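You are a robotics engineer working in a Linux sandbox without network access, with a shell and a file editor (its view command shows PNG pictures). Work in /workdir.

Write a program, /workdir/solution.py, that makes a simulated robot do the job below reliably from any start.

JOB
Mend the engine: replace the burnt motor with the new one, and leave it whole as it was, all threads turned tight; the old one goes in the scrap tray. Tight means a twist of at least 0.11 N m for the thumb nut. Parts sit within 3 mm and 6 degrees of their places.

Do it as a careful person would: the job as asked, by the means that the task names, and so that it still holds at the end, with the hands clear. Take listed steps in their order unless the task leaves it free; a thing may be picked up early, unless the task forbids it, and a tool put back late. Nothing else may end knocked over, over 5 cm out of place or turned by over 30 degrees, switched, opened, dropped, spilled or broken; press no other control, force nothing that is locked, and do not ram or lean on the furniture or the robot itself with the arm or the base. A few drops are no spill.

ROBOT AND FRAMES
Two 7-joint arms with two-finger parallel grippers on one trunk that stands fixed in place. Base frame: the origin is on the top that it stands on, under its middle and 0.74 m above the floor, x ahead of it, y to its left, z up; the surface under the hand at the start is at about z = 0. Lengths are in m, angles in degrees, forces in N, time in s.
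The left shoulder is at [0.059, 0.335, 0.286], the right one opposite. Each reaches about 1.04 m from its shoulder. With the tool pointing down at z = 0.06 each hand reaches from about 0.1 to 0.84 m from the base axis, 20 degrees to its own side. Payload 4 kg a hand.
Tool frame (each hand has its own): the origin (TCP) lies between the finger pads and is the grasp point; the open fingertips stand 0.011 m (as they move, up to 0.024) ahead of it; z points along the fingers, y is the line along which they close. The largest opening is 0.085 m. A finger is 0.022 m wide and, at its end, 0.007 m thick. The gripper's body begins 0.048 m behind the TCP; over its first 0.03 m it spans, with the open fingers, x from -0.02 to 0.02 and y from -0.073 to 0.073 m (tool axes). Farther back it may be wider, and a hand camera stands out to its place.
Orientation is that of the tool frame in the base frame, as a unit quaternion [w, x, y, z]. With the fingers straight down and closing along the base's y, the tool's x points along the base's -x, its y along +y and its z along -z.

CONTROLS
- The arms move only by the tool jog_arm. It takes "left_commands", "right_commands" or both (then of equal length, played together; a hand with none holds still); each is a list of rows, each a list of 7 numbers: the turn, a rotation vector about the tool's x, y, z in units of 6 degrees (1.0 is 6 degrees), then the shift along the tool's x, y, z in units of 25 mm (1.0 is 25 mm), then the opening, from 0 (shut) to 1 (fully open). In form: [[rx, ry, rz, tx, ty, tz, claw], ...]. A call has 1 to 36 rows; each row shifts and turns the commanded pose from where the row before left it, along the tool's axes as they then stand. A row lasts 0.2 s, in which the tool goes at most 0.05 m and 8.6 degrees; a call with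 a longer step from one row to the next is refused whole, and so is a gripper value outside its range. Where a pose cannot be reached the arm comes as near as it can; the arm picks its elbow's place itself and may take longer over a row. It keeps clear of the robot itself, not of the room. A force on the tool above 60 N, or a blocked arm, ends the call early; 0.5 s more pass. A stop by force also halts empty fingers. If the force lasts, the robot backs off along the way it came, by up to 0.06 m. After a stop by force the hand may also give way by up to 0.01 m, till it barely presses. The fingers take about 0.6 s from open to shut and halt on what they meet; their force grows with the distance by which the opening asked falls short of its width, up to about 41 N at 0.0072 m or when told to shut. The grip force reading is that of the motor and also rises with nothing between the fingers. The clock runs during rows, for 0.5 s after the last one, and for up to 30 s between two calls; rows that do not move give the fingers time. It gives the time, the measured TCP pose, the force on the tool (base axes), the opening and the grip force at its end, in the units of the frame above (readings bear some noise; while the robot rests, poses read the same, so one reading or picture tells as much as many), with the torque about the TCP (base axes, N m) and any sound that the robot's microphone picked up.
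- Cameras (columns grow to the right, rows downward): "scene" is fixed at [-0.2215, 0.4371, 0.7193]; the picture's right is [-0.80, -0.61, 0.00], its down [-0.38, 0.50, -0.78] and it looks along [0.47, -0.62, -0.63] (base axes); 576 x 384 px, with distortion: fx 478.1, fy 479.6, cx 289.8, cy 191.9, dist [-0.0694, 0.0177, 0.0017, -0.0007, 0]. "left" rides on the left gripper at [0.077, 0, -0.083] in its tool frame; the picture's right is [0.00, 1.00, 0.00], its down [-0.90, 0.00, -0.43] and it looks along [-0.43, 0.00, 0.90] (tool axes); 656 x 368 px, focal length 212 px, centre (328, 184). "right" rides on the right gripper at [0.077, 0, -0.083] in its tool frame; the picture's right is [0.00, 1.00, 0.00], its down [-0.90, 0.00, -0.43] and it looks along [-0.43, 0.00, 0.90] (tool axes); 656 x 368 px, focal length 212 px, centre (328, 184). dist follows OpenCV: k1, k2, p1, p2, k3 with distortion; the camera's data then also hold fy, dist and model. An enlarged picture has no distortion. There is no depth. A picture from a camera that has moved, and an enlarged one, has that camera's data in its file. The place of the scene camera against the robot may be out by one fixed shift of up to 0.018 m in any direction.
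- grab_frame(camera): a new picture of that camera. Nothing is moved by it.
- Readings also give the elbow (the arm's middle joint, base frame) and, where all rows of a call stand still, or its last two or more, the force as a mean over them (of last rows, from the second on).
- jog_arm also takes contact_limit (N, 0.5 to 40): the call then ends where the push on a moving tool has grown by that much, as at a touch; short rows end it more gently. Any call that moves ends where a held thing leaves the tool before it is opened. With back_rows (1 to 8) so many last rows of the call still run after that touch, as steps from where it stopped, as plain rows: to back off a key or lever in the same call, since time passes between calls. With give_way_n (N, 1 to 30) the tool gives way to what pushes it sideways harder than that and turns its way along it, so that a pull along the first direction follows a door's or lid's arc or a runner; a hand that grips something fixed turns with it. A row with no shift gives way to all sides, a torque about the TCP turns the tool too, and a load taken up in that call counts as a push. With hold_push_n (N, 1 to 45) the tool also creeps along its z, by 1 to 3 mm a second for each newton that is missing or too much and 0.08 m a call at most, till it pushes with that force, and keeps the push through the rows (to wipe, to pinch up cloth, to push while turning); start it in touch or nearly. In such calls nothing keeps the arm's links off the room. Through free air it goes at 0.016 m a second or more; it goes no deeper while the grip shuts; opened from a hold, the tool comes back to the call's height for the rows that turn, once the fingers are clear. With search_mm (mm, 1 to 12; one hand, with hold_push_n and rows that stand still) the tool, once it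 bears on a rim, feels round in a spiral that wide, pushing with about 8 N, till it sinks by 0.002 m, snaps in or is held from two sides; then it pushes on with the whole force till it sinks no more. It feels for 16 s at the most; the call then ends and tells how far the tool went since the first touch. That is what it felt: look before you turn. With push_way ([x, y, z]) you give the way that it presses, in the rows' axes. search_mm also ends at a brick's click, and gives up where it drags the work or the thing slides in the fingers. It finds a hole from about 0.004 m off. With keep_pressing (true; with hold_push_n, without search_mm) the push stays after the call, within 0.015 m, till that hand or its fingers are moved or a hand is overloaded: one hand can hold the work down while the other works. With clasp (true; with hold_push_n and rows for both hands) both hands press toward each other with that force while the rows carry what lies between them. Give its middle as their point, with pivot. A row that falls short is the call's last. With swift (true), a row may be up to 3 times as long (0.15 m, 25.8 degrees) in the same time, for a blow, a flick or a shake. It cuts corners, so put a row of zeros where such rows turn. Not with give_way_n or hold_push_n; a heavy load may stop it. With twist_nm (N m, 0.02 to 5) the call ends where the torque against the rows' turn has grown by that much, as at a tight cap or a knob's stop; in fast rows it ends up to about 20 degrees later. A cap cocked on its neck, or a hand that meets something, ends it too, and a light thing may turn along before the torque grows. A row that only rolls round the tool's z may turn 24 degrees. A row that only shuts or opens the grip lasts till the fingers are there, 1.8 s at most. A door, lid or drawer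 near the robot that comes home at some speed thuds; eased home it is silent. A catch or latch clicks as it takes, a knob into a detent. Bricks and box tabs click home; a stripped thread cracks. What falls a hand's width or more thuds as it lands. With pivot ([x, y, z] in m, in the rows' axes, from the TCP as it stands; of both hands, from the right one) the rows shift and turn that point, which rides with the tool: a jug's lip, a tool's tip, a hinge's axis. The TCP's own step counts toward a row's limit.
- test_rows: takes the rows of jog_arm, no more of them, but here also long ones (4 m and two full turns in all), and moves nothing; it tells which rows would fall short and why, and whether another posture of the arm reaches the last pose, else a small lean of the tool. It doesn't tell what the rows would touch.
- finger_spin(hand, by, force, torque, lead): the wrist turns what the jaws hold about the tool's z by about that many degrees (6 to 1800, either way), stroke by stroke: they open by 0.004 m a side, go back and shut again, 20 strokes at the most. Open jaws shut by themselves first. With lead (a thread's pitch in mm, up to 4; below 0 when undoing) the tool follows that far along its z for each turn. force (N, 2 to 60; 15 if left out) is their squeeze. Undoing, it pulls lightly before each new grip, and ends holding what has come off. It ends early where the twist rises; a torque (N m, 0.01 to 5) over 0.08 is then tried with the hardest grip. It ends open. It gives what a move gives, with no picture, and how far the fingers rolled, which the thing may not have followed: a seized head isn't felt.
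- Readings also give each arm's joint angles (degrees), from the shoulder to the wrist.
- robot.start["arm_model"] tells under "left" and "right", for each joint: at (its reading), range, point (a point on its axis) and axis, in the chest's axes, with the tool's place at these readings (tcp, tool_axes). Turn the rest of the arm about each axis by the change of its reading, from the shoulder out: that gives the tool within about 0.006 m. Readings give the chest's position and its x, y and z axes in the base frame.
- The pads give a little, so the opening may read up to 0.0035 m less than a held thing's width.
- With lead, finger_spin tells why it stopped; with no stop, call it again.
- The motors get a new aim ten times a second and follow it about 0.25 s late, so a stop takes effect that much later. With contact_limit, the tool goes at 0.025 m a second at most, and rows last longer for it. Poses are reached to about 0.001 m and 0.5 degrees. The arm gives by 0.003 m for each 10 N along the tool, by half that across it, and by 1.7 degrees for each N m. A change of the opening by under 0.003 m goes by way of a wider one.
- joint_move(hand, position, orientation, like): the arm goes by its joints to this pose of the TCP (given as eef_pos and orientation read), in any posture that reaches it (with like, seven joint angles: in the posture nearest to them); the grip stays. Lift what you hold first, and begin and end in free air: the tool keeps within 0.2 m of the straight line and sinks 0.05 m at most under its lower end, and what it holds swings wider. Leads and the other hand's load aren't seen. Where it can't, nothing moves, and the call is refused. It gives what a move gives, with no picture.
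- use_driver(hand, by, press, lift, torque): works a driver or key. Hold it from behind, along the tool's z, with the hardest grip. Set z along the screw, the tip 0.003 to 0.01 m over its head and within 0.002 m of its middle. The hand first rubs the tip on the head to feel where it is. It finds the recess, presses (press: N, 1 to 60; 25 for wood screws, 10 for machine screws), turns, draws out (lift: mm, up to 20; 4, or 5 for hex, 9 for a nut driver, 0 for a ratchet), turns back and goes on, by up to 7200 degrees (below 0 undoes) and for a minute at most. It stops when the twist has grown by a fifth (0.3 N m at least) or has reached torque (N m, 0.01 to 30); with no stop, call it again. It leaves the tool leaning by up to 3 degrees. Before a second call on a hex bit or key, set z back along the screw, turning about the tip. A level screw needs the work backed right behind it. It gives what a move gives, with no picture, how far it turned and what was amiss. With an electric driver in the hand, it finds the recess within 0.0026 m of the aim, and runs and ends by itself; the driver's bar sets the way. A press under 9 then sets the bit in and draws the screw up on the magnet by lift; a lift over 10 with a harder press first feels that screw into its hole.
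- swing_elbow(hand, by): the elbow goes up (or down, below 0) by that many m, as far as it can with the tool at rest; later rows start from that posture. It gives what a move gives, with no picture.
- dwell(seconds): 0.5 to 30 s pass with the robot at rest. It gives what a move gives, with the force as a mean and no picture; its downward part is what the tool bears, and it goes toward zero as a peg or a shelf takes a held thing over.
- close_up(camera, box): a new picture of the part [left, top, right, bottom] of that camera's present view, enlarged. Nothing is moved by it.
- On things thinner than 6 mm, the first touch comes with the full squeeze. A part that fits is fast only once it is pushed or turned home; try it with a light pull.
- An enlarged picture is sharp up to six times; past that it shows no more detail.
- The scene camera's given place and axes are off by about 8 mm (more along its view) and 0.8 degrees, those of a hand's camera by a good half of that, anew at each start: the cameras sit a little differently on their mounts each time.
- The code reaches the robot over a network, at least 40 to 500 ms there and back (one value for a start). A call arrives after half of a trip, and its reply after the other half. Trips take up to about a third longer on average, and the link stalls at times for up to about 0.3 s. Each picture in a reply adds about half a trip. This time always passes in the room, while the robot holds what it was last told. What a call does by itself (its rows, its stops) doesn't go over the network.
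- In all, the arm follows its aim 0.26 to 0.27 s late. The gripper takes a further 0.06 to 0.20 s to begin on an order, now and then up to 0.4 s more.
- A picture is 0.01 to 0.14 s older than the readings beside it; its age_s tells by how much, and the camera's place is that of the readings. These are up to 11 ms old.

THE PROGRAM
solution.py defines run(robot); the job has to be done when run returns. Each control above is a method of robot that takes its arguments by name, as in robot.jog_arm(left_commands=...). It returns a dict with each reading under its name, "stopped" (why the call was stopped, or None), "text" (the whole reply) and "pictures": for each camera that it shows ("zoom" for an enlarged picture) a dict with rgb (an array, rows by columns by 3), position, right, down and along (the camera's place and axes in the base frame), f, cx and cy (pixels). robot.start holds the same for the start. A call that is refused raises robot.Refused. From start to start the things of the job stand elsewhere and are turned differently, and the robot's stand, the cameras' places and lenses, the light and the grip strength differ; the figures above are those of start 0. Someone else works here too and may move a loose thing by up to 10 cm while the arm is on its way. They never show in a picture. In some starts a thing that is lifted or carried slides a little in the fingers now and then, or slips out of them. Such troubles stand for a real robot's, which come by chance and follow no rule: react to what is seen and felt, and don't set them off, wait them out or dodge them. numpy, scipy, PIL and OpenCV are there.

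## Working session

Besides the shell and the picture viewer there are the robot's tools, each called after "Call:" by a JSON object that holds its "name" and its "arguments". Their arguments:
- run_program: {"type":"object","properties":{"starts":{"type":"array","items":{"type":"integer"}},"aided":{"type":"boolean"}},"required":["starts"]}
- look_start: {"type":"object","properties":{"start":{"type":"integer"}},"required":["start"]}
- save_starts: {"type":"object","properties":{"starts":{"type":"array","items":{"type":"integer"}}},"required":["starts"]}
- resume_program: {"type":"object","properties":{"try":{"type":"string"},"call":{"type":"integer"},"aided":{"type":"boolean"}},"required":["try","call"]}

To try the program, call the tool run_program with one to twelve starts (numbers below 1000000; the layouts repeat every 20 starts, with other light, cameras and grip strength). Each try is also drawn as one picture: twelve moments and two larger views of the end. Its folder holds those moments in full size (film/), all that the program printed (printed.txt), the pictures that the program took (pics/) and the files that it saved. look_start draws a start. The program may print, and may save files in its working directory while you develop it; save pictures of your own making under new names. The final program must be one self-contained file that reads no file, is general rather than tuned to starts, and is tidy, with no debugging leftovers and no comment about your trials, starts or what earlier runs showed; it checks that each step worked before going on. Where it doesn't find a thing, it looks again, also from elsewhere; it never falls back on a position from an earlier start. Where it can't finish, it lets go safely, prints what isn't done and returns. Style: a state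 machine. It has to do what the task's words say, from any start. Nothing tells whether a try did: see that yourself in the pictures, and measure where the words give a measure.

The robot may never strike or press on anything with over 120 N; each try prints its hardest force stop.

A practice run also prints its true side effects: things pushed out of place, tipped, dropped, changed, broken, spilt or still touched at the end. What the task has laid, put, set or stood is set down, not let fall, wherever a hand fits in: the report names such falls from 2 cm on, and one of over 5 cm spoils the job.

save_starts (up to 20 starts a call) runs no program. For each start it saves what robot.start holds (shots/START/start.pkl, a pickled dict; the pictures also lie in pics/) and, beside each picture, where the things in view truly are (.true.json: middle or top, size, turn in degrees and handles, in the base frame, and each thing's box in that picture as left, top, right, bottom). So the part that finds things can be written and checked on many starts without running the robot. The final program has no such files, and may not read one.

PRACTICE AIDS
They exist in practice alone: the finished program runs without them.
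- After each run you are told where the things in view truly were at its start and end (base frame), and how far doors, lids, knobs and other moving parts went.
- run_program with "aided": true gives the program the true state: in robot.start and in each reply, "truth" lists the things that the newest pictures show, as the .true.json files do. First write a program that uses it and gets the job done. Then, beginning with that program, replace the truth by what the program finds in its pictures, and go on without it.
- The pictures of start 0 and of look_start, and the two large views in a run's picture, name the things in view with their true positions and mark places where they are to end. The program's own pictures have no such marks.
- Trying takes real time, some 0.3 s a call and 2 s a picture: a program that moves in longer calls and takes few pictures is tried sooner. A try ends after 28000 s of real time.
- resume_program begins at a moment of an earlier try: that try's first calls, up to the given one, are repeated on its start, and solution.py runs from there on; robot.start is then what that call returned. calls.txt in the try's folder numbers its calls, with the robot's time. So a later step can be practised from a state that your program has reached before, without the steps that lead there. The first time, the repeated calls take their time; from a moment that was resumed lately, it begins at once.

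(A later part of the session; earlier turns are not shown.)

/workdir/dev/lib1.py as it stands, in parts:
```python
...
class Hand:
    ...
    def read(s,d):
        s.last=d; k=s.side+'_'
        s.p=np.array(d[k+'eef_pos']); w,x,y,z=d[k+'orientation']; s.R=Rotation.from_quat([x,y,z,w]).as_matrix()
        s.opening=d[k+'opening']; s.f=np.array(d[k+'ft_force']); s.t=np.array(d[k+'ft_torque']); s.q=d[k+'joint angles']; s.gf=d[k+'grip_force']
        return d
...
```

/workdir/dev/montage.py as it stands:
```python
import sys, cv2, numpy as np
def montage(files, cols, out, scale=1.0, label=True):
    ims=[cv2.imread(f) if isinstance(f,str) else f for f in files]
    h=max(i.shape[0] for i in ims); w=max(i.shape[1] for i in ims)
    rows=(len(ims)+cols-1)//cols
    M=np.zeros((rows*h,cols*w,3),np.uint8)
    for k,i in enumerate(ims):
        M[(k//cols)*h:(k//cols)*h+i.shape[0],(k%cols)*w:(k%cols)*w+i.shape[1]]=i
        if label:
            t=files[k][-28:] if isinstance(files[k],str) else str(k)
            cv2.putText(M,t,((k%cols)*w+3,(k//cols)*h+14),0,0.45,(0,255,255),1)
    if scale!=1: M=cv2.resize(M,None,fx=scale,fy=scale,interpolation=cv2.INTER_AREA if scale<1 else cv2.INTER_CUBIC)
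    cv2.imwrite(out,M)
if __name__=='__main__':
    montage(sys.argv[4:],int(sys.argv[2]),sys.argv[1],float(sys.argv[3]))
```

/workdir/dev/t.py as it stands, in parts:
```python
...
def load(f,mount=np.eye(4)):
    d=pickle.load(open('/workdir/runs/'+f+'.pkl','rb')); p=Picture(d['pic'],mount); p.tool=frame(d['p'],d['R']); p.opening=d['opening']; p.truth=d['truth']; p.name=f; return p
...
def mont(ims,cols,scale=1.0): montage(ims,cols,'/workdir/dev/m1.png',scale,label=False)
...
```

```bash
cd /workdir; cat dev/lib1.py; cat dev/e8.py; cat dev/t.py; cat dev/t1.py
```

```text
import numpy as np, cv2, pickle
from scipy.spatial.transform import Rotation
np.set_printoptions(precision=4, suppress=True, linewidth=200)
LOG=open('log.txt','a')
def log(*a): print(*a,file=LOG,flush=True)
UP=np.array([0,0,1.])
def turn(v): return Rotation.from_rotvec(np.radians(np.asarray(v,float))).as_matrix()
def turn_of(R): return np.degrees(Rotation.from_matrix(R).as_rotvec())
def attitude(yaw,lean=(0,0)): return turn([lean[0],lean[1],0])@turn([0,0,yaw])@np.diag([1.,-1,-1])
def wrap(a): return (a+180)%360-180
def split(R):
    z=R[:,2]; ax=np.cross(-UP,z); s=np.linalg.norm(ax)
    lean=ax/s*np.degrees(np.arctan2(s,-z[2])) if s>1e-9 else np.zeros(3)
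    x=turn(-lean)@R[:,0]
    return np.degrees(np.arctan2(x[1],x[0])),lean[:2]
def tip(w):
    y=0.037-(0.0854-w)/2
    return 0.011+np.sqrt(0.0575**2-y*y)-0.044
class Hand:
    def __init__(s,robot,side):
        s.robot=robot; s.side=side; s.sign=1 if side=='left' else -1
        s.base=np.array([0.06,0.33*s.sign]); s.read(robot.start); s.width=min(s.opening,0.085); s.sync()
    def read(s,d):
        s.last=d; k=s.side+'_'
        s.p=np.array(d[k+'eef_pos']); w,x,y,z=d[k+'orientation']; s.R=Rotation.from_quat([x,y,z,w]).as_matrix()
        s.opening=d[k+'opening']; s.f=np.array(d[k+'ft_force']); s.t=np.array(d[k+'ft_torque']); s.q=d[k+'joint angles']; s.gf=d[k+'grip_force']
        return d
    def bearing(s,p): return np.degrees(np.arctan2(p[1]-s.base[1],p[0]-s.base[0]))
    def sync(s):
        yaw,lean=split(s.R); g=s.bearing(s.p)-s.sign*s.q[6]
        s.aim=np.r_[s.p,g+wrap(yaw-g),lean]
    def here(s):
        yaw,lean=split(s.R); return np.r_[s.p,s.aim[3]+wrap(yaw-s.aim[3]),lean]
    def rows(s,a,b,width,step=0.035,rate=8.0):
        d=b-a
        only_roll=np.linalg.norm(d[[0,1,2,4,5]]*[1,1,1,1e-3,1e-3])<1e-9
        n=max(1,int(np.ceil(max(np.linalg.norm(d[:3])/step,(abs(d[3])+np.hypot(d[4],d[5]))/(14 if only_roll else rate))-1e-6)))
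        out=[]; R=attitude(a[3],a[4:])
        for i in range(1,n+1):
            c=a+d*i/n; Rn=attitude(c[3],c[4:])
            out.append([*map(float,np.round(turn_of(R.T@Rn)/6,9)),*map(float,R.T@d[:3]/n/0.025),float(np.clip(width/0.085,0,1))]); R=Rn
        return out
    def play(s,rows,**kw):
        for i in range(0,len(rows),36):
            d=s.read(s.robot.jog_arm(**{s.side+'_commands':rows[i:i+36]},**kw))
            if d['stopped']: return d['stopped']
    def pose(s,p=None,yaw=None,lean=None,z=None):
        a=s.aim.copy()
        if p is not None: a[:len(p)]=p
        if z is not None: a[2]=z
        if yaw is not None: a[3]=yaw
        if lean is not None: a[4:]=lean
        return a
    def go(s,*poses,width=None,step=0.035,rate=8.0,tag='',**kw):
        if width is not None: s.width=width
        rows=[]; a=s.here()
        for b in poses: b=np.array(b,float); rows+=s.rows(a,b,s.width,step,rate); a=b
        stop=s.play(rows,**kw); s.aim=a.copy(); e=s.here()-a
        log(f"{s.side[0]} {s.last['time_s']} {tag} to {a} err {np.round(e[:3]*1000,1)} {np.round(e[3:],1)} f {s.f} tq {s.t} o {s.opening} gf {s.gf} q {s.q} {(stop or '')[:110]}")
        if stop or np.linalg.norm(e[:3])>0.006 or abs(e[3:]).max()>3: s.sync()
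        return stop
    def settle(s,goal,tol=0.0006,tries=4):
        goal=np.array(goal,float)
        for i in range(tries):
            e=goal-s.here()
            if np.linalg.norm(e[:2])<tol and abs(e[2])<2*tol and abs(e[3:]).max()<0.35: break
            s.go(goal,tag='settle')
        s.aim=s.aim
    def grip(s,w,n=1):
        s.width=w; s.play([[0,0,0,0,0,0,float(np.clip(w/0.085,0,1))]]*n)
        log(f"{s.side[0]} {s.last['time_s']} grip {w} -> {s.opening} gf {s.gf} p {s.p} f {s.f} tq {s.t}")
    def feel(s,n=5):
        s.grip(s.width,n); return s.f
    def shot(s,name=None,box=None,cam=None):
        cam=cam or s.side
        d=s.robot.grab_frame(camera=cam) if box is None else s.robot.close_up(camera=cam,box=[int(v) for v in box])
        pic=d['pictures'][cam if box is None else 'zoom']; s.truth=d.get('truth',[])
        if name:
            pickle.dump(dict(pic=pic,p=s.p,R=s.R,opening=s.opening,truth=d.get('truth')),open(name+'.pkl','wb'))
        return pic
    def show(s):
        for t in s.truth:
            if not any(k in t['name'] for k in ('plug','lead','leaflet','tray','service')): log('    ',*t.values())
def project(pic,P):
    d=np.array(P,float)-pic['position']; z=d@pic['along']
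    return np.stack([pic['cx']+pic['f']*(d@pic['right'])/z,pic['cy']+pic['f']*(d@pic['down'])/z],-1)
def boxat(pic,P,k):
    u,v=project(pic,P); h,w=pic['rgb'].shape[:2]; bw,bh=w/k,h/k
    l=np.clip(u-bw/2,0,w-bw); t=np.clip(v-bh/2,0,h-bh)
    return [l,t,l+bw,t+bh]
def truth(d,name): return [t for t in (d.get('truth',[]) if isinstance(d,dict) else d) if t['name']==name]
def P(x,y,z,yaw=-90,lx=0,ly=0): return np.array([x,y,z,yaw,lx,ly],float)
def tr(L,name,near=None):
    L.shot(); t=truth(L.truth,name)
    return t[0] if near is None else min(t,key=lambda t:np.hypot(*(np.array(t['centre'][:2])-near)))
def show(L,*names):
    L.shot()
    for n in names:
        for t in truth(L.truth,n): log('    ',*t.values())
def take(L,name,x,y,tipz,w,yaw=-90,extra=0.016):
    z=tipz+tip(w)
    L.go(P(x,y,z+0.03,yaw),width=w+extra); L.settle(P(x,y,z+0.03,yaw),0.001,1)
    if L.go(P(x,y,z,yaw),contact_limit=6): raise SystemExit
    L.settle(P(x,y,z,yaw),0.001,1); L.grip(0); off=L.here()-P(x,y,z,yaw); log('OFF',off)
    L.go(L.pose(z=z+0.03),step=0.01)
    return off
def search(L,mm=3,n=8):
    L.play([[0,0,0,0,0,0,L.width/0.085]]*2,hold_push_n=n,search_mm=mm); L.sync(); log('SEARCH',L.last['time_s'],L.here(),L.f,L.t,(L.last['stopped'] or '')[:300],'|',L.last['text'].split('\n')[0][:400])
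def lower(L,goal,z0,name,lim=5):
    L.go(P(goal[0],goal[1],z0,goal[3])); L.settle(P(goal[0],goal[1],z0,goal[3]),0.0006,2)
    for k in range(4):
        s=L.go(L.pose(z=goal[2]-0.004),contact_limit=lim,step=0.003,tag='LOWER')
        log('ABOVE SEAT',L.p[2]-goal[2])
        if L.p[2]<goal[2]+0.001: break
        search(L); log('ABOVE SEAT',L.p[2]-goal[2]); show(L,name,'engine chassis')
        if L.p[2]<goal[2]+0.001: break
def carry(L,y): L.go(L.pose(z=0.2),P(0.3,L.aim[1],0.2),P(0.27,0.2,0.2),P(0.18,y,0.2))
def fetch(L,x,y): L.go(L.pose(z=0.2),P(0.27,0.2,0.2),P(0.3,y,0.2),P(x,y,0.2))
def say(L,tag): log(tag,L.last['time_s'],L.here(),L.f,L.t,L.opening,L.gf,(L.last['stopped'] or '')[:200],'|',L.last['text'].split('\n')[0][:300],{k:v for k,v in L.last.items() if 'sound' in k or 'heard' in k})
def run(robot):
    L=Hand(robot,'left'); y0=-0.05; y=y0-0.031
    c=[0.297,-0.012,0.013]
    L.go(P(c[0],c[1],0.16,-126),width=0.04)
    off=take(L,'new',c[0],c[1],0.008,0.024,-126)
    L.go(L.pose(z=0.17),P(0.18,y+0.001,0.17))
    z=0.051+tip(0.024)+off[2]
    lower(L,P(0.181,y+0.002,z,-89.5),z+0.012,'new motor')
    L.grip(0.04); L.go(L.pose(z=0.15)); show(L,'new motor')
    for name,foot,w,grab,(dx,dy),at in (('motor clamp',0.059,0.024,0.007,(0,0),(0.363,0.432)),('ballast block',0.074,0.034,0.002,(0.002,0),(0.6,0.36)),('circuit board',0.086,0.03,0.002,(0,0.002),(0.519,0.361))):
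        if name=='circuit board':
            fetch(L,0.445,0.372); t=tr(L,'engine body'); c=t['centre']; take(L,'body',c[0],c[1]-0.002,0.06-tip(0.042),0.042,t['yaw'],0.012)
            L.go(P(0.425,0.372,0.08)); L.go(L.pose(z=0.055),contact_limit=6); L.grip(0.056); L.go(L.pose(z=0.2),P(*at,0.2))
        else: fetch(L,*at)
        t=tr(L,name); c=t['centre']
        off=take(L,name[:5],c[0],c[1],grab,w); carry(L,y); z=grab+tip(w)+off[2]
        log('TRIAL',name,dx,dy,'tips at',0.115-foot)
        lower(L,P(0.18+off[0]+dx,y+off[1]+dy,z+foot,-89.5),z+0.120,name)
        L.grip(w+0.016); L.go(L.pose(z=0.15)); show(L,name,'engine chassis')
    fetch(L,0.425,0.372); t=tr(L,'engine body'); c=t['centre']
    L.go(P(c[0],c[1]+0.03,0.16),width=0.064); L.shot('body_top')
    off=take(L,'body',c[0],c[1]-0.002,0.103-0.043-tip(0.042),0.042,t['yaw'],0.022); carry(L,y0); z=0.06+off[2]
    L.shot('body_above')
    lower(L,P(0.18+off[0],y0+off[1],z+0.043,-89.5),z+0.118,'engine body',6); L.shot('body_on')
    L.grip(0.07); L.go(L.pose(z=0.16)); L.go(P(0.18,y0+0.03,0.17)); pic=L.shot(); L.shot('body_home',boxat(pic,[0.18,y,0.11],1.5)); show(L,'engine body','engine chassis')
    for k,(at,ys) in enumerate((((0.362,0.329),y0-0.079),((0.361,0.269),y0+0.017))):
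        fetch(L,*at); c=tr(L,'thumb nut',at)['centre']
        off=take(L,'nut',c[0],c[1],0.026-tip(0.022),0.022); pic=L.shot(); L.shot('nut_held%d'%k,boxat(pic,L.p+[0,0,-0.01],4)); carry(L,ys)
        b=L.bearing([0.18,ys]); g=P(0.18,ys,0.146,b+175)
        L.go(g); L.settle(g,0.0005,3); L.go(L.pose(z=0.128),contact_limit=4,step=0.002); log('nut bottom',L.p[2]-0.026-off[2]); show(L,'thumb nut')
        c=0.015/0.085; o=0.031/0.085
        for i in range(8):
            if i: L.play([[0,0,0,0,0,0,o]]+[[0,0,-360/18/6,0,0,0,o]]*18); g[2]=L.p[2]; L.sync(); L.settle(g,0.0007,1); L.grip(0.015); say(L,'back')
            s=L.play([[0,0,360/24/6,0,0,0.8/24/25,c]]*24,twist_nm=0.08,**(dict(hold_push_n=3) if i<2 else {})); L.width=0.015; say(L,'turn %d'%i)
            if s:
                L.feel(5); say(L,'feel'); show(L,'thumb nut','engine chassis'); 
                if i>3: break
                yaw=L.aim[3]; L.sync(); L.grip(0.031); L.go(L.pose(yaw=b-185))
        L.sync(); L.grip(0.031); g[2]=L.p[2]; g[3]=b+60; L.go(g); L.settle(g,0.0007,2); L.grip(0); L.feel(5); say(L,'regrip')
        if k==0:
            L.read(robot.finger_spin(hand='left',by=90,force=25,torque=0.16,lead=0.8)); log(L.last['text']); L.sync(); L.width=0.031
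        else:
            for i in range(16):
                L.play([[0,0,2/6,0,0,0,0]]*2+[[0,0,0,0,0,0,0]]*5); say(L,'tight %d'%i)
            L.sync(); L.grip(0.031)
        L.go(L.pose(z=0.17)); L.go(L.pose(yaw=-90)); show(L,'thumb nut','engine chassis'); L.shot('nut_on%d'%k)
    print('done')
import glob,pickle,sys,time
exec(''.join(open(f).read() for f in sorted(glob.glob('/workdir/src/[a-d]_*.py'))))
sys.path.insert(0,'/workdir/dev')
from montage import montage
np.set_printoptions(precision=4,suppress=True,linewidth=200)
def load(f,mount=np.eye(4)):
    d=pickle.load(open('/workdir/runs/'+f+'.pkl','rb')); p=Picture(d['pic'],mount); p.tool=frame(d['p'],d['R']); p.opening=d['opening']; p.truth=d['truth']; p.name=f; return p
def overlay(pic,items,k=1,crop=None):
    im=cv2.resize(pic.rgb[:,:,::-1],None,fx=k,fy=k,interpolation=cv2.INTER_CUBIC)
    allp=[]
    for shape,pose in items:
        e=seen_edges(shape,pose,pic)
        if not len(e): continue
        P=carry(pose,e[:,:3]); d=e[:,3:6]@pose[:3,:3].T*0.0005
        for a,b in zip(pic.project(P-d),pic.project(P+d)):
            cv2.line(im,tuple(int(v) for v in ((a+.5)*k-.5)*16),tuple(int(v) for v in ((b+.5)*k-.5)*16),(255,0,255),1,cv2.LINE_AA,4); allp.append(a*k)
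    if crop and allp:
        c=(np.min(allp,0)+np.max(allp,0))/2; im=cv2.getRectSubPix(im,crop,(float(int(c[0]))+.5*(1-crop[0]%2),float(int(c[1]))+.5*(1-crop[1]%2)))
    cv2.putText(im,getattr(pic,'name','')[-28:],(3,12),0,0.4,(0,255,255),1)
    return im
def mont(ims,cols,scale=1.0): montage(ims,cols,'/workdir/dev/m1.png',scale,label=False)
def six(T): return np.r_[T[:3,3]*1000,turn_of(T[:3,:3])].round(2)
exec(open('/workdir/dev/t.py').read())
TOPS=np.array([[-.048,0,.122],[.048,0,.122]])
def solve(pics,obs,E0):
    def res(v):
        E=shift(v[6],v[7],0,v[8]); out=[]
        for p,o in zip(pics,obs):
            p.pose=p.given@twist(v[:6]); out+=list((p.project(carry(E,TOPS))-o).ravel()*212/p.focal/0.25)
        return np.r_[out,v[:3]/0.006,v[3:6]/0.7]
    r=least_squares(res,np.r_[np.zeros(6),E0[0,3],E0[1,3],heading(E0)],x_scale=[1e-3]*3+[.3]*3+[1e-3]*2+[.3]); return r
ims=[];M={}
for s in (12,2,6,19):
    pics=[load(f'007_start{s}/cal{k}') for k in range(6)]; obs=[]
    y0={19:0.05}.get(s,-0.05)
    for i,p in enumerate(pics):
        t=time.time()
        g=lattice(disc((0.18,y0-0.031,0),0.024,0.003),[-93,-90,-87])
        f=best_of(NUT_PAIR,[g],[p],(10,10,10,1,1,3),keep=3); obs.append(p.project(carry(f[0][1],TOPS)))
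        if s in (12,6): ims.append(overlay(p,[(NUT_PAIR,f[0][1])],2,(500,500)))
        print(s,i,[round(m,2) for m,_ in f],six(f[0][1]),round(time.time()-t,2))
    for sub in ([0,1,2,3,4,5],[0,1,2,4],[0,1,2,3,4],[0,1,2,5]):
        r=solve([pics[i] for i in sub],[obs[i] for i in sub],f[0][1]); print(sub,(r.x*([1e3]*3+[1]*3+[1e3]*2+[1])).round(2),'rms px',(r.fun[:-6].std()*.25).round(2))
        if len(sub)==6: M[s]=twist(r.x[:6])
pickle.dump(M,open('/workdir/dev/mounts.pkl','wb'))
mont(ims,4)
```

```bash
cd /workdir; cat dev/e5.py; cat dev/e6.py | head -80; cat dev/t4.py; cat dev/t3.py; cat dev/t2.py; cat dev/montage.py; ls runs/007_start12 runs/008_start12 | head -120
```

```text
def stroke(L,deg,shut,wide,lead):
    n=int(np.ceil(abs(deg)/15)); c=lambda w:w/0.085
    z=lambda w:[[0,0,0,0,0,0,c(w)]]
    return z(shut)+[[0,0,deg/n/6,0,0,lead*deg/360/n/25,c(shut)]]*n
def unscrew(robot,L,x,y):
    b=L.bearing([x,y])
    L.go(P(x,y,0.17,b-190),width=0.034); L.go(P(x,y,0.132,b-190),step=0.015); L.settle(P(x,y,0.132,b-190))
    for i in range(9):
        c=0.017/0.085; o=0.031/0.085
        if i:
            L.play([[0,0,0,0,0,0,o]]+[[0,0,365/18/6,0,0,0,o]]*18+[[0,0,0,0,0,0,c]])
        else: L.grip(0.017)
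        log('  back',L.last['time_s'],L.here(),L.f,L.t,L.q)
        L.play([[0,0,-365/18/6,0,0,-0.8/18/25,c]]*18); L.width=0.017
        log('  turned',L.last['time_s'],L.here(),L.f,L.t,L.q)
        if i>=5:
            L.sync(); a=L.aim.copy()
            if not L.go(L.pose(z=a[2]+0.008),step=0.0012,contact_limit=3.0,tag='pull'): break
            L.go(a)
    L.grip(0.0); L.go(L.pose(z=0.17)); L.go(P(x,y,0.17)); pic=L.shot('nuthand%.3f'%y); L.show()
def put(L,p,limit=3):
    L.go(P(0.29,0.2,0.2),P(p[0],p[1],0.2),P(p[0],p[1],p[2]+0.008)); L.go(L.pose(z=p[2]-0.006),contact_limit=limit,step=0.002,tag='touch'); L.feel()
    L.grip(min(0.085,L.opening+0.016)); L.go(L.pose(z=L.aim[2]+0.07),step=0.02)
def run(robot):
    L=Hand(robot,'left'); R=Hand(robot,'right'); log(L.aim,R.aim)
    y0=truth(robot.start,'scrap tray inside')[0]['top'][1]+0.18
    R.go(R.pose(z=0.38),P(0.38,-0.5,0.38,90))
    L.go(L.pose(z=0.38),P(0.25,0.05,0.36,-180)); L.shot('cal0')
    L.go(P(0.23,y0-0.03,0.18,-180)); L.shot('cal1')
    L.go(P(0.18,y0+0.02,0.17,-90)); L.shot('cal2')
    L.go(P(0.18,y0+0.02,0.28,-90)); L.shot('cal3')
    L.go(P(0.14,y0-0.03,0.18,0)); L.shot('cal4')
    L.go(P(0.18,y0-0.08,0.18,70)); L.shot('cal5')
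    for k,y in enumerate((y0-0.079,y0+0.017)):
        L.shot(); n=min(truth(L.truth,'thumb nut'),key=lambda t:abs(t['centre'][1]-y))['centre']
        unscrew(robot,L,n[0],n[1])
        put(L,[0.36,y0+0.32+0.06*k,0.027]); L.shot('nutdown%d'%k); L.show(); L.go(L.pose(z=0.2),P(0.29,0.2,0.2),P(0.18,y0,0.2),width=0.085)
    L.shot('body0'); L.show()
    L.go(P(0.18,y0,0.13)); L.settle(P(0.18,y0,0.13))
    if L.go(P(0.18,y0,0.103),contact_limit=5): return
    L.settle(P(0.18,y0,0.103)); L.feel(); L.grip(0); L.feel(); L.shot('body1')
    if L.go(L.pose(z=0.115),step=0.002,contact_limit=10): return
    L.feel()
    if L.go(L.pose(z=0.19),step=0.005,contact_limit=6): return
    L.feel(); L.shot('body2'); L.show()
    put(L,[0.44,y0+0.42,0.103-0.043],5); L.shot('body3'); L.show(); L.go(L.pose(z=0.2),P(0.29,0.2,0.2),P(0.18,y0-0.03,0.2),width=0.085)
    L.shot('open0'); L.show()
    print('done')
def views(L,name,c,k=3.0):
    "top and oblique pictures of the thing at c"
    L.go(P(c[0],c[1]+0.045,c[2]+0.075),width=0.085); pic=L.shot(); L.shot(name+'_top',boxat(pic,c,1.7)); L.show()
    L.go(P(c[0]+0.0,c[1],c[2]+0.05,-180)); pic=L.shot(); L.shot(name+'_obl',boxat(pic,c,2.5))
    L.go(P(c[0],c[1]+0.045,c[2]+0.075))
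def scene(L,name,c):
    pic=L.robot.start['pictures'].get('scene') or L.shot(cam='scene'); L.shot(name,boxat(pic,c,6),cam='scene')
def take(L,name,x,y,tipz,w,extra=0.02):
    z=tipz+tip(w)
    L.go(P(x,y,z+0.04),width=w+extra); L.settle(P(x,y,z+0.04),0.001,2)
    if L.go(P(x,y,z),contact_limit=5): raise SystemExit
    L.settle(P(x,y,z),0.001,2); L.feel(3); L.grip(0); L.feel(3); L.shot(name+'_grip')
    if L.go(L.pose(z=z+0.01),step=0.002,contact_limit=8): raise SystemExit
    if L.go(P(x,y,z+0.125-tipz),step=0.005,contact_limit=6): raise SystemExit
    L.feel(); L.shot(name+'_held'); L.show(); scene(L,name+'_scene',[x,y,0.11])
    return z
def put(L,p,limit=3):
    L.go(P(0.18,L.aim[1],0.2),P(0.27,0.2,0.2),P(0.3,p[1],0.2),P(p[0],p[1],0.2),P(p[0],p[1],p[2]+0.008)); L.go(L.pose(z=p[2]-0.008),contact_limit=limit,step=0.002,tag='touch'); L.feel()
    L.grip(min(0.085,L.opening+0.016)); L.go(L.pose(z=L.aim[2]+0.05),step=0.02)
def back(L,y0): L.go(L.pose(z=0.2),P(0.3,L.aim[1],0.2),P(0.27,0.2,0.2),P(0.18,y0-0.03,0.2),width=0.085)
def run(robot):
    L=Hand(robot,'left'); L.shot()
    y0=-0.05; y=y0-0.031
    scene(L,'all_scene',[0.18,y,0.08])
    for name,foot,w,park in (('board',0.086,0.03,(0.52,0.36)),('ballast',0.074,0.034,(0.6,0.36)),('clamp',0.058,0.024,(0.36,0.43))):
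        L.shot(); L.show()
        if name=='clamp':
            t=truth(L.truth,'motor clamp')[0]; foot=t['foot_top_z'][0]; w=t['size'][1]; tipz=0.066
        else: tipz=foot+0.002
        views(L,name+'_in',[0.18,y,0.1])
        z=take(L,name,0.18,y,tipz,w)
        put(L,[*park,z-foot]); views(L,name+'_out',[*park,0.01]); back(L,y0)
    views(L,'motor_in',[0.18,y,0.075]); scene(L,'motor_scene',[0.18,y,0.06])
    z=take(L,'motor',0.18,y+0.001,0.051,0.024)
    views_=L.go(P(0.18,y0-0.18,0.16)); L.go(P(0.18,y0-0.18,z-0.043+0.013+0.008)); L.go(L.pose(z=z-0.043+0.005),contact_limit=3,step=0.002); L.grip(0.04); L.go(L.pose(z=0.16))
    views(L,'burnt_out',[0.18,y0-0.18,0.05]); L.go(L.pose(z=0.16)); views(L,'seat',[0.18,y,0.075]); scene(L,'seat_scene',[0.18,y,0.06]); scene(L,'new_scene',[0.297,-0.012,0.013])
    print('done')
exec(open('/workdir/dev/t.py').read())
M=pickle.load(open('/workdir/dev/mounts.pkl','rb'))[12]
L=lambda f:load(f,M)
ims=[]
def fit(shape,T,fs,free=(3,3,2,2,2,2),k=1,crop=(480,368)):
    ps=[L(f) for f in fs]
    for p in ps: p.blockers=[(gripper(p.opening),p.tool)]
    t=time.time(); T2=refine(shape,T,ps,free); print(fs[0],round(match(shape,T2,ps),2),[round(colour_match(shape,T2,p),2) for p in ps],six(inverse(T)@T2),round(time.time()-t,2))
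    for p in ps: ims.append(overlay(p,[(shape,T2)],k,crop))
fit(NEW_MOTOR,shift(.297,-.012,0,-126),['009_start12/new0','009_start12/new1','009_start12/new2'])
fit(BURNT_MOTOR,shift(.1805,-.23,.013,-90),['008_start12/burnt_out_obl'])
fit(CLAMP,shift(.363,.432,0,-90),['008_start12/clamp_out_top','008_start12/clamp_out_obl'])
fit(BALLAST,shift(.6,.36,0,-90),['008_start12/ballast_out_top','008_start12/ballast_out_obl'])
fit(CIRCUIT,shift(.519,.361,0,-90),['008_start12/board_out_top','008_start12/board_out_obl'])
fit(CHASSIS,shift(.18,-.0805,0,-89.5),['008_start12/seat_top','008_start12/seat_obl'])
fit(BODY,shift(.18,-.081,0.043,-90),['007_start12/cal1','007_start12/cal3'])
fit(NUT,shift(.3627,.329,.029,-90),['010_start12/nut_held0'])
fit(TRAY,shift(.18,-.23,0,-90),['008_start12/burnt_out_top'])
for f in ('010_start12/nut_held0','007_start12/cal2','007_start12/body2','008_start12/board_in_top'):
    p=L(f); g=gripper(p.opening)
    for s in g.solids+ROBOT_FOOT.solids: s.weight=1
    ims.append(overlay(p,[(Shape(*g.solids[:4]),p.tool),(Shape(*ROBOT_FOOT.solids),np.eye(4))])[:,176:])
mont(ims,4)
exec(open('/workdir/dev/t2.py').read().split("if __name__")[0])
E0=shift(.1802,-.0808,0,-90);E=shift(.1802,-.0800,0,-89.3)
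L=lambda f:load(f,M)
o=lambda f,T,z,**k:orth(L(f),T,z,-160,85,-40,40,k=4,g=10,**k)
ims=[o('007_start12/cal3',E0,106),o('007_start12/cal1',E0,106),o('007_start12/cal0',E0,125),o('007_start12/cal1',E0,125),
 o('008_start12/seat_top',E,43),o('007_start12/open0',E,43),o('008_start12/board_in_top',E,95),o('008_start12/board_in_obl',E,95),
 orth(L('007_start12/cal1'),E0,0,-280,215,-80,80,k=2,g=20),orth(L('007_start12/cal1'),E0,29,-280,215,-80,80,k=2,g=20)]
mont(ims,2)
exec(open('/workdir/dev/t.py').read())
M=pickle.load(open('/workdir/dev/mounts.pkl','rb'))[12]
def orth(p,T,z,x0,x1,y0,y1,k=8,plane='xy',g=5):
    X,Y=np.meshgrid(np.arange(x0,x1,1/k),np.arange(y1,y0,-1/k))
    P=np.stack([X,Y,np.full_like(X,z)] if plane=='xy' else [X,np.full_like(X,z),Y],-1)/1000
    uv=p.project(carry(T,P)).astype(np.float32); im=cv2.remap(p.rgb[:,:,::-1],uv,None,cv2.INTER_CUBIC)
    im=(255*(im/255.)**0.7).astype(np.uint8)
    for x in range(int(np.ceil(x0/g))*g,x1,g):
        im[::4,int((x-x0)*k)]=(0,255,255)
        if x%(2*g)==0: cv2.putText(im,str(x),(int((x-x0)*k),im.shape[0]-3),0,.4,(255,0,255))
    for y in range(int(np.ceil(y0/g))*g+g,y1,g):
        im[int((y1-y)*k),::4]=(0,255,255)
        if y%(2*g)==0: cv2.putText(im,str(y),(0,int((y1-y)*k)),0,.4,(255,0,255))
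    cv2.putText(im,f'{p.name[-16:]} {plane} {z} eye {carry(inverse(T),p.eye).round(3)}',(30,12),0,0.4,(255,255,255),1)
    return im
if __name__=='__main__':
    T=shift(.297,-.012,0,-126); E=shift(.1802,-.0807,0,-89.3)
    L=lambda f:load(f,M)
    ims=[orth(L('009_start12/new0'),T,15,-40,40,-22,22),orth(L('009_start12/new1'),T,15,-40,40,-22,22),orth(L('009_start12/seated'),E,58,-40,40,-22,22),
     orth(L('008_start12/seat_top'),E,45.5,-40,40,-22,22),orth(L('008_start12/seat_obl'),E,45.5,-40,40,-22,22),orth(L('008_start12/motor_in_obl'),E,58,-40,40,-22,22),
     orth(L('008_start12/burnt_out_obl'),shift(.1805,-.23,.013,-90),-12,-40,40,-6,38,plane='xz'),orth(L('008_start12/burnt_out_obl'),shift(.1805,-.23,.013,-90),15,-40,40,-22,22),orth(L('009_start12/new2'),T,15,-40,40,-22,22)]
    mont(ims,3)
import sys, cv2, numpy as np
def montage(files, cols, out, scale=1.0, label=True):
    ims=[cv2.imread(f) if isinstance(f,str) else f for f in files]
    h=max(i.shape[0] for i in ims); w=max(i.shape[1] for i in ims)
    rows=(len(ims)+cols-1)//cols
    M=np.zeros((rows*h,cols*w,3),np.uint8)
    for k,i in enumerate(ims):
        M[(k//cols)*h:(k//cols)*h+i.shape[0],(k%cols)*w:(k%cols)*w+i.shape[1]]=i
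        if label:
            t=files[k][-28:] if isinstance(files[k],str) else str(k)
            cv2.putText(M,t,((k%cols)*w+3,(k//cols)*h+14),0,0.45,(0,255,255),1)
    if scale!=1: M=cv2.resize(M,None,fx=scale,fy=scale,interpolation=cv2.INTER_AREA if scale<1 else cv2.INTER_CUBIC)
    cv2.imwrite(out,M)
if __name__=='__main__':
    montage(sys.argv[4:],int(sys.argv[2]),sys.argv[1],float(sys.argv[3]))
runs/007_start12:
body0.pkl
body1.pkl
body2.pkl
body3.pkl
cal0.pkl
cal1.pkl
cal2.pkl
cal3.pkl
cal4.pkl
cal5.pkl
calls.txt
film
film.png
log.txt
nutdown0.pkl
nutdown1.pkl
nuthand-0.033.pkl
nuthand-0.129.pkl
open0.pkl
pics
printed.txt
solution.py

runs/008_start12:
all_scene.pkl
ballast_grip.pkl
ballast_held.pkl
ballast_in_obl.pkl
ballast_in_top.pkl
ballast_out_obl.pkl
ballast_out_top.pkl
ballast_scene.pkl
board_grip.pkl
board_held.pkl
board_in_obl.pkl
board_in_top.pkl
board_out_obl.pkl
board_out_top.pkl
board_scene.pkl
burnt_out_obl.pkl
burnt_out_top.pkl
calls.txt
clamp_grip.pkl
clamp_held.pkl
clamp_in_obl.pkl
clamp_in_top.pkl
clamp_out_obl.pkl
clamp_out_top.pkl
clamp_scene.pkl
film
film.png
log.txt
motor_grip.pkl
motor_held.pkl
motor_in_obl.pkl
motor_in_top.pkl
motor_scene.pkl
new_scene.pkl
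pics
printed.txt
seat_obl.pkl
seat_scene.pkl
seat_top.pkl
solution.py
```

View /workdir/start0/pics/000_scene.png

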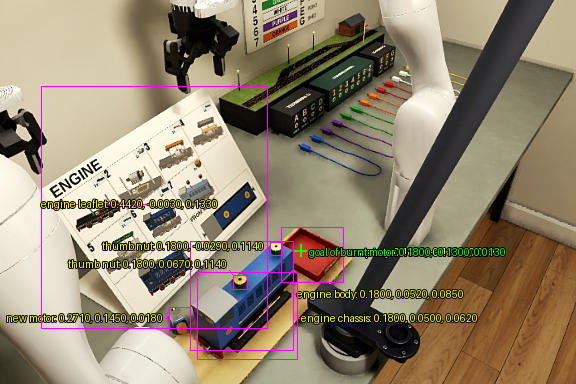

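```bash
cd /workdir; cat dev/v.py; python3 - <<'E'
exec(open('/workdir/dev/t.py').read())
ims=[]
for s in (12,2,6,19):
    for k in (0,1,3):
        ims.append(load(f'007_start{s}/cal{k}').rgb[:,:,::-1].copy())
mont(ims,3)
E
ls shots shots/0 shots/0/pics 2>/dev/null | head -50
```

```text
import sys,pickle,cv2,numpy as np
sys.path.insert(0,'/workdir/dev')
from montage import montage
def im(f):
    d=pickle.load(open(f,'rb')); i=np.ascontiguousarray(d['pic']['rgb'][:,:,::-1]); cv2.putText(i,f[-36:],(3,14),0,0.45,(0,255,255),1); return i
if __name__=='__main__':
    montage([im(f) for f in sys.argv[4:]],int(sys.argv[2]),sys.argv[1],float(sys.argv[3]),label=False)
shots:
0
1
10
11
12
13
14
15
16
17
18
19
2
3
4
5
6
7
8
9

shots/0:
pics
start.pkl

shots/0/pics:
000_left.json
000_left.png
000_left.true.json
000_right.json
000_right.png
000_right.true.json
000_scene.json
000_scene.png
000_scene.true.json
```

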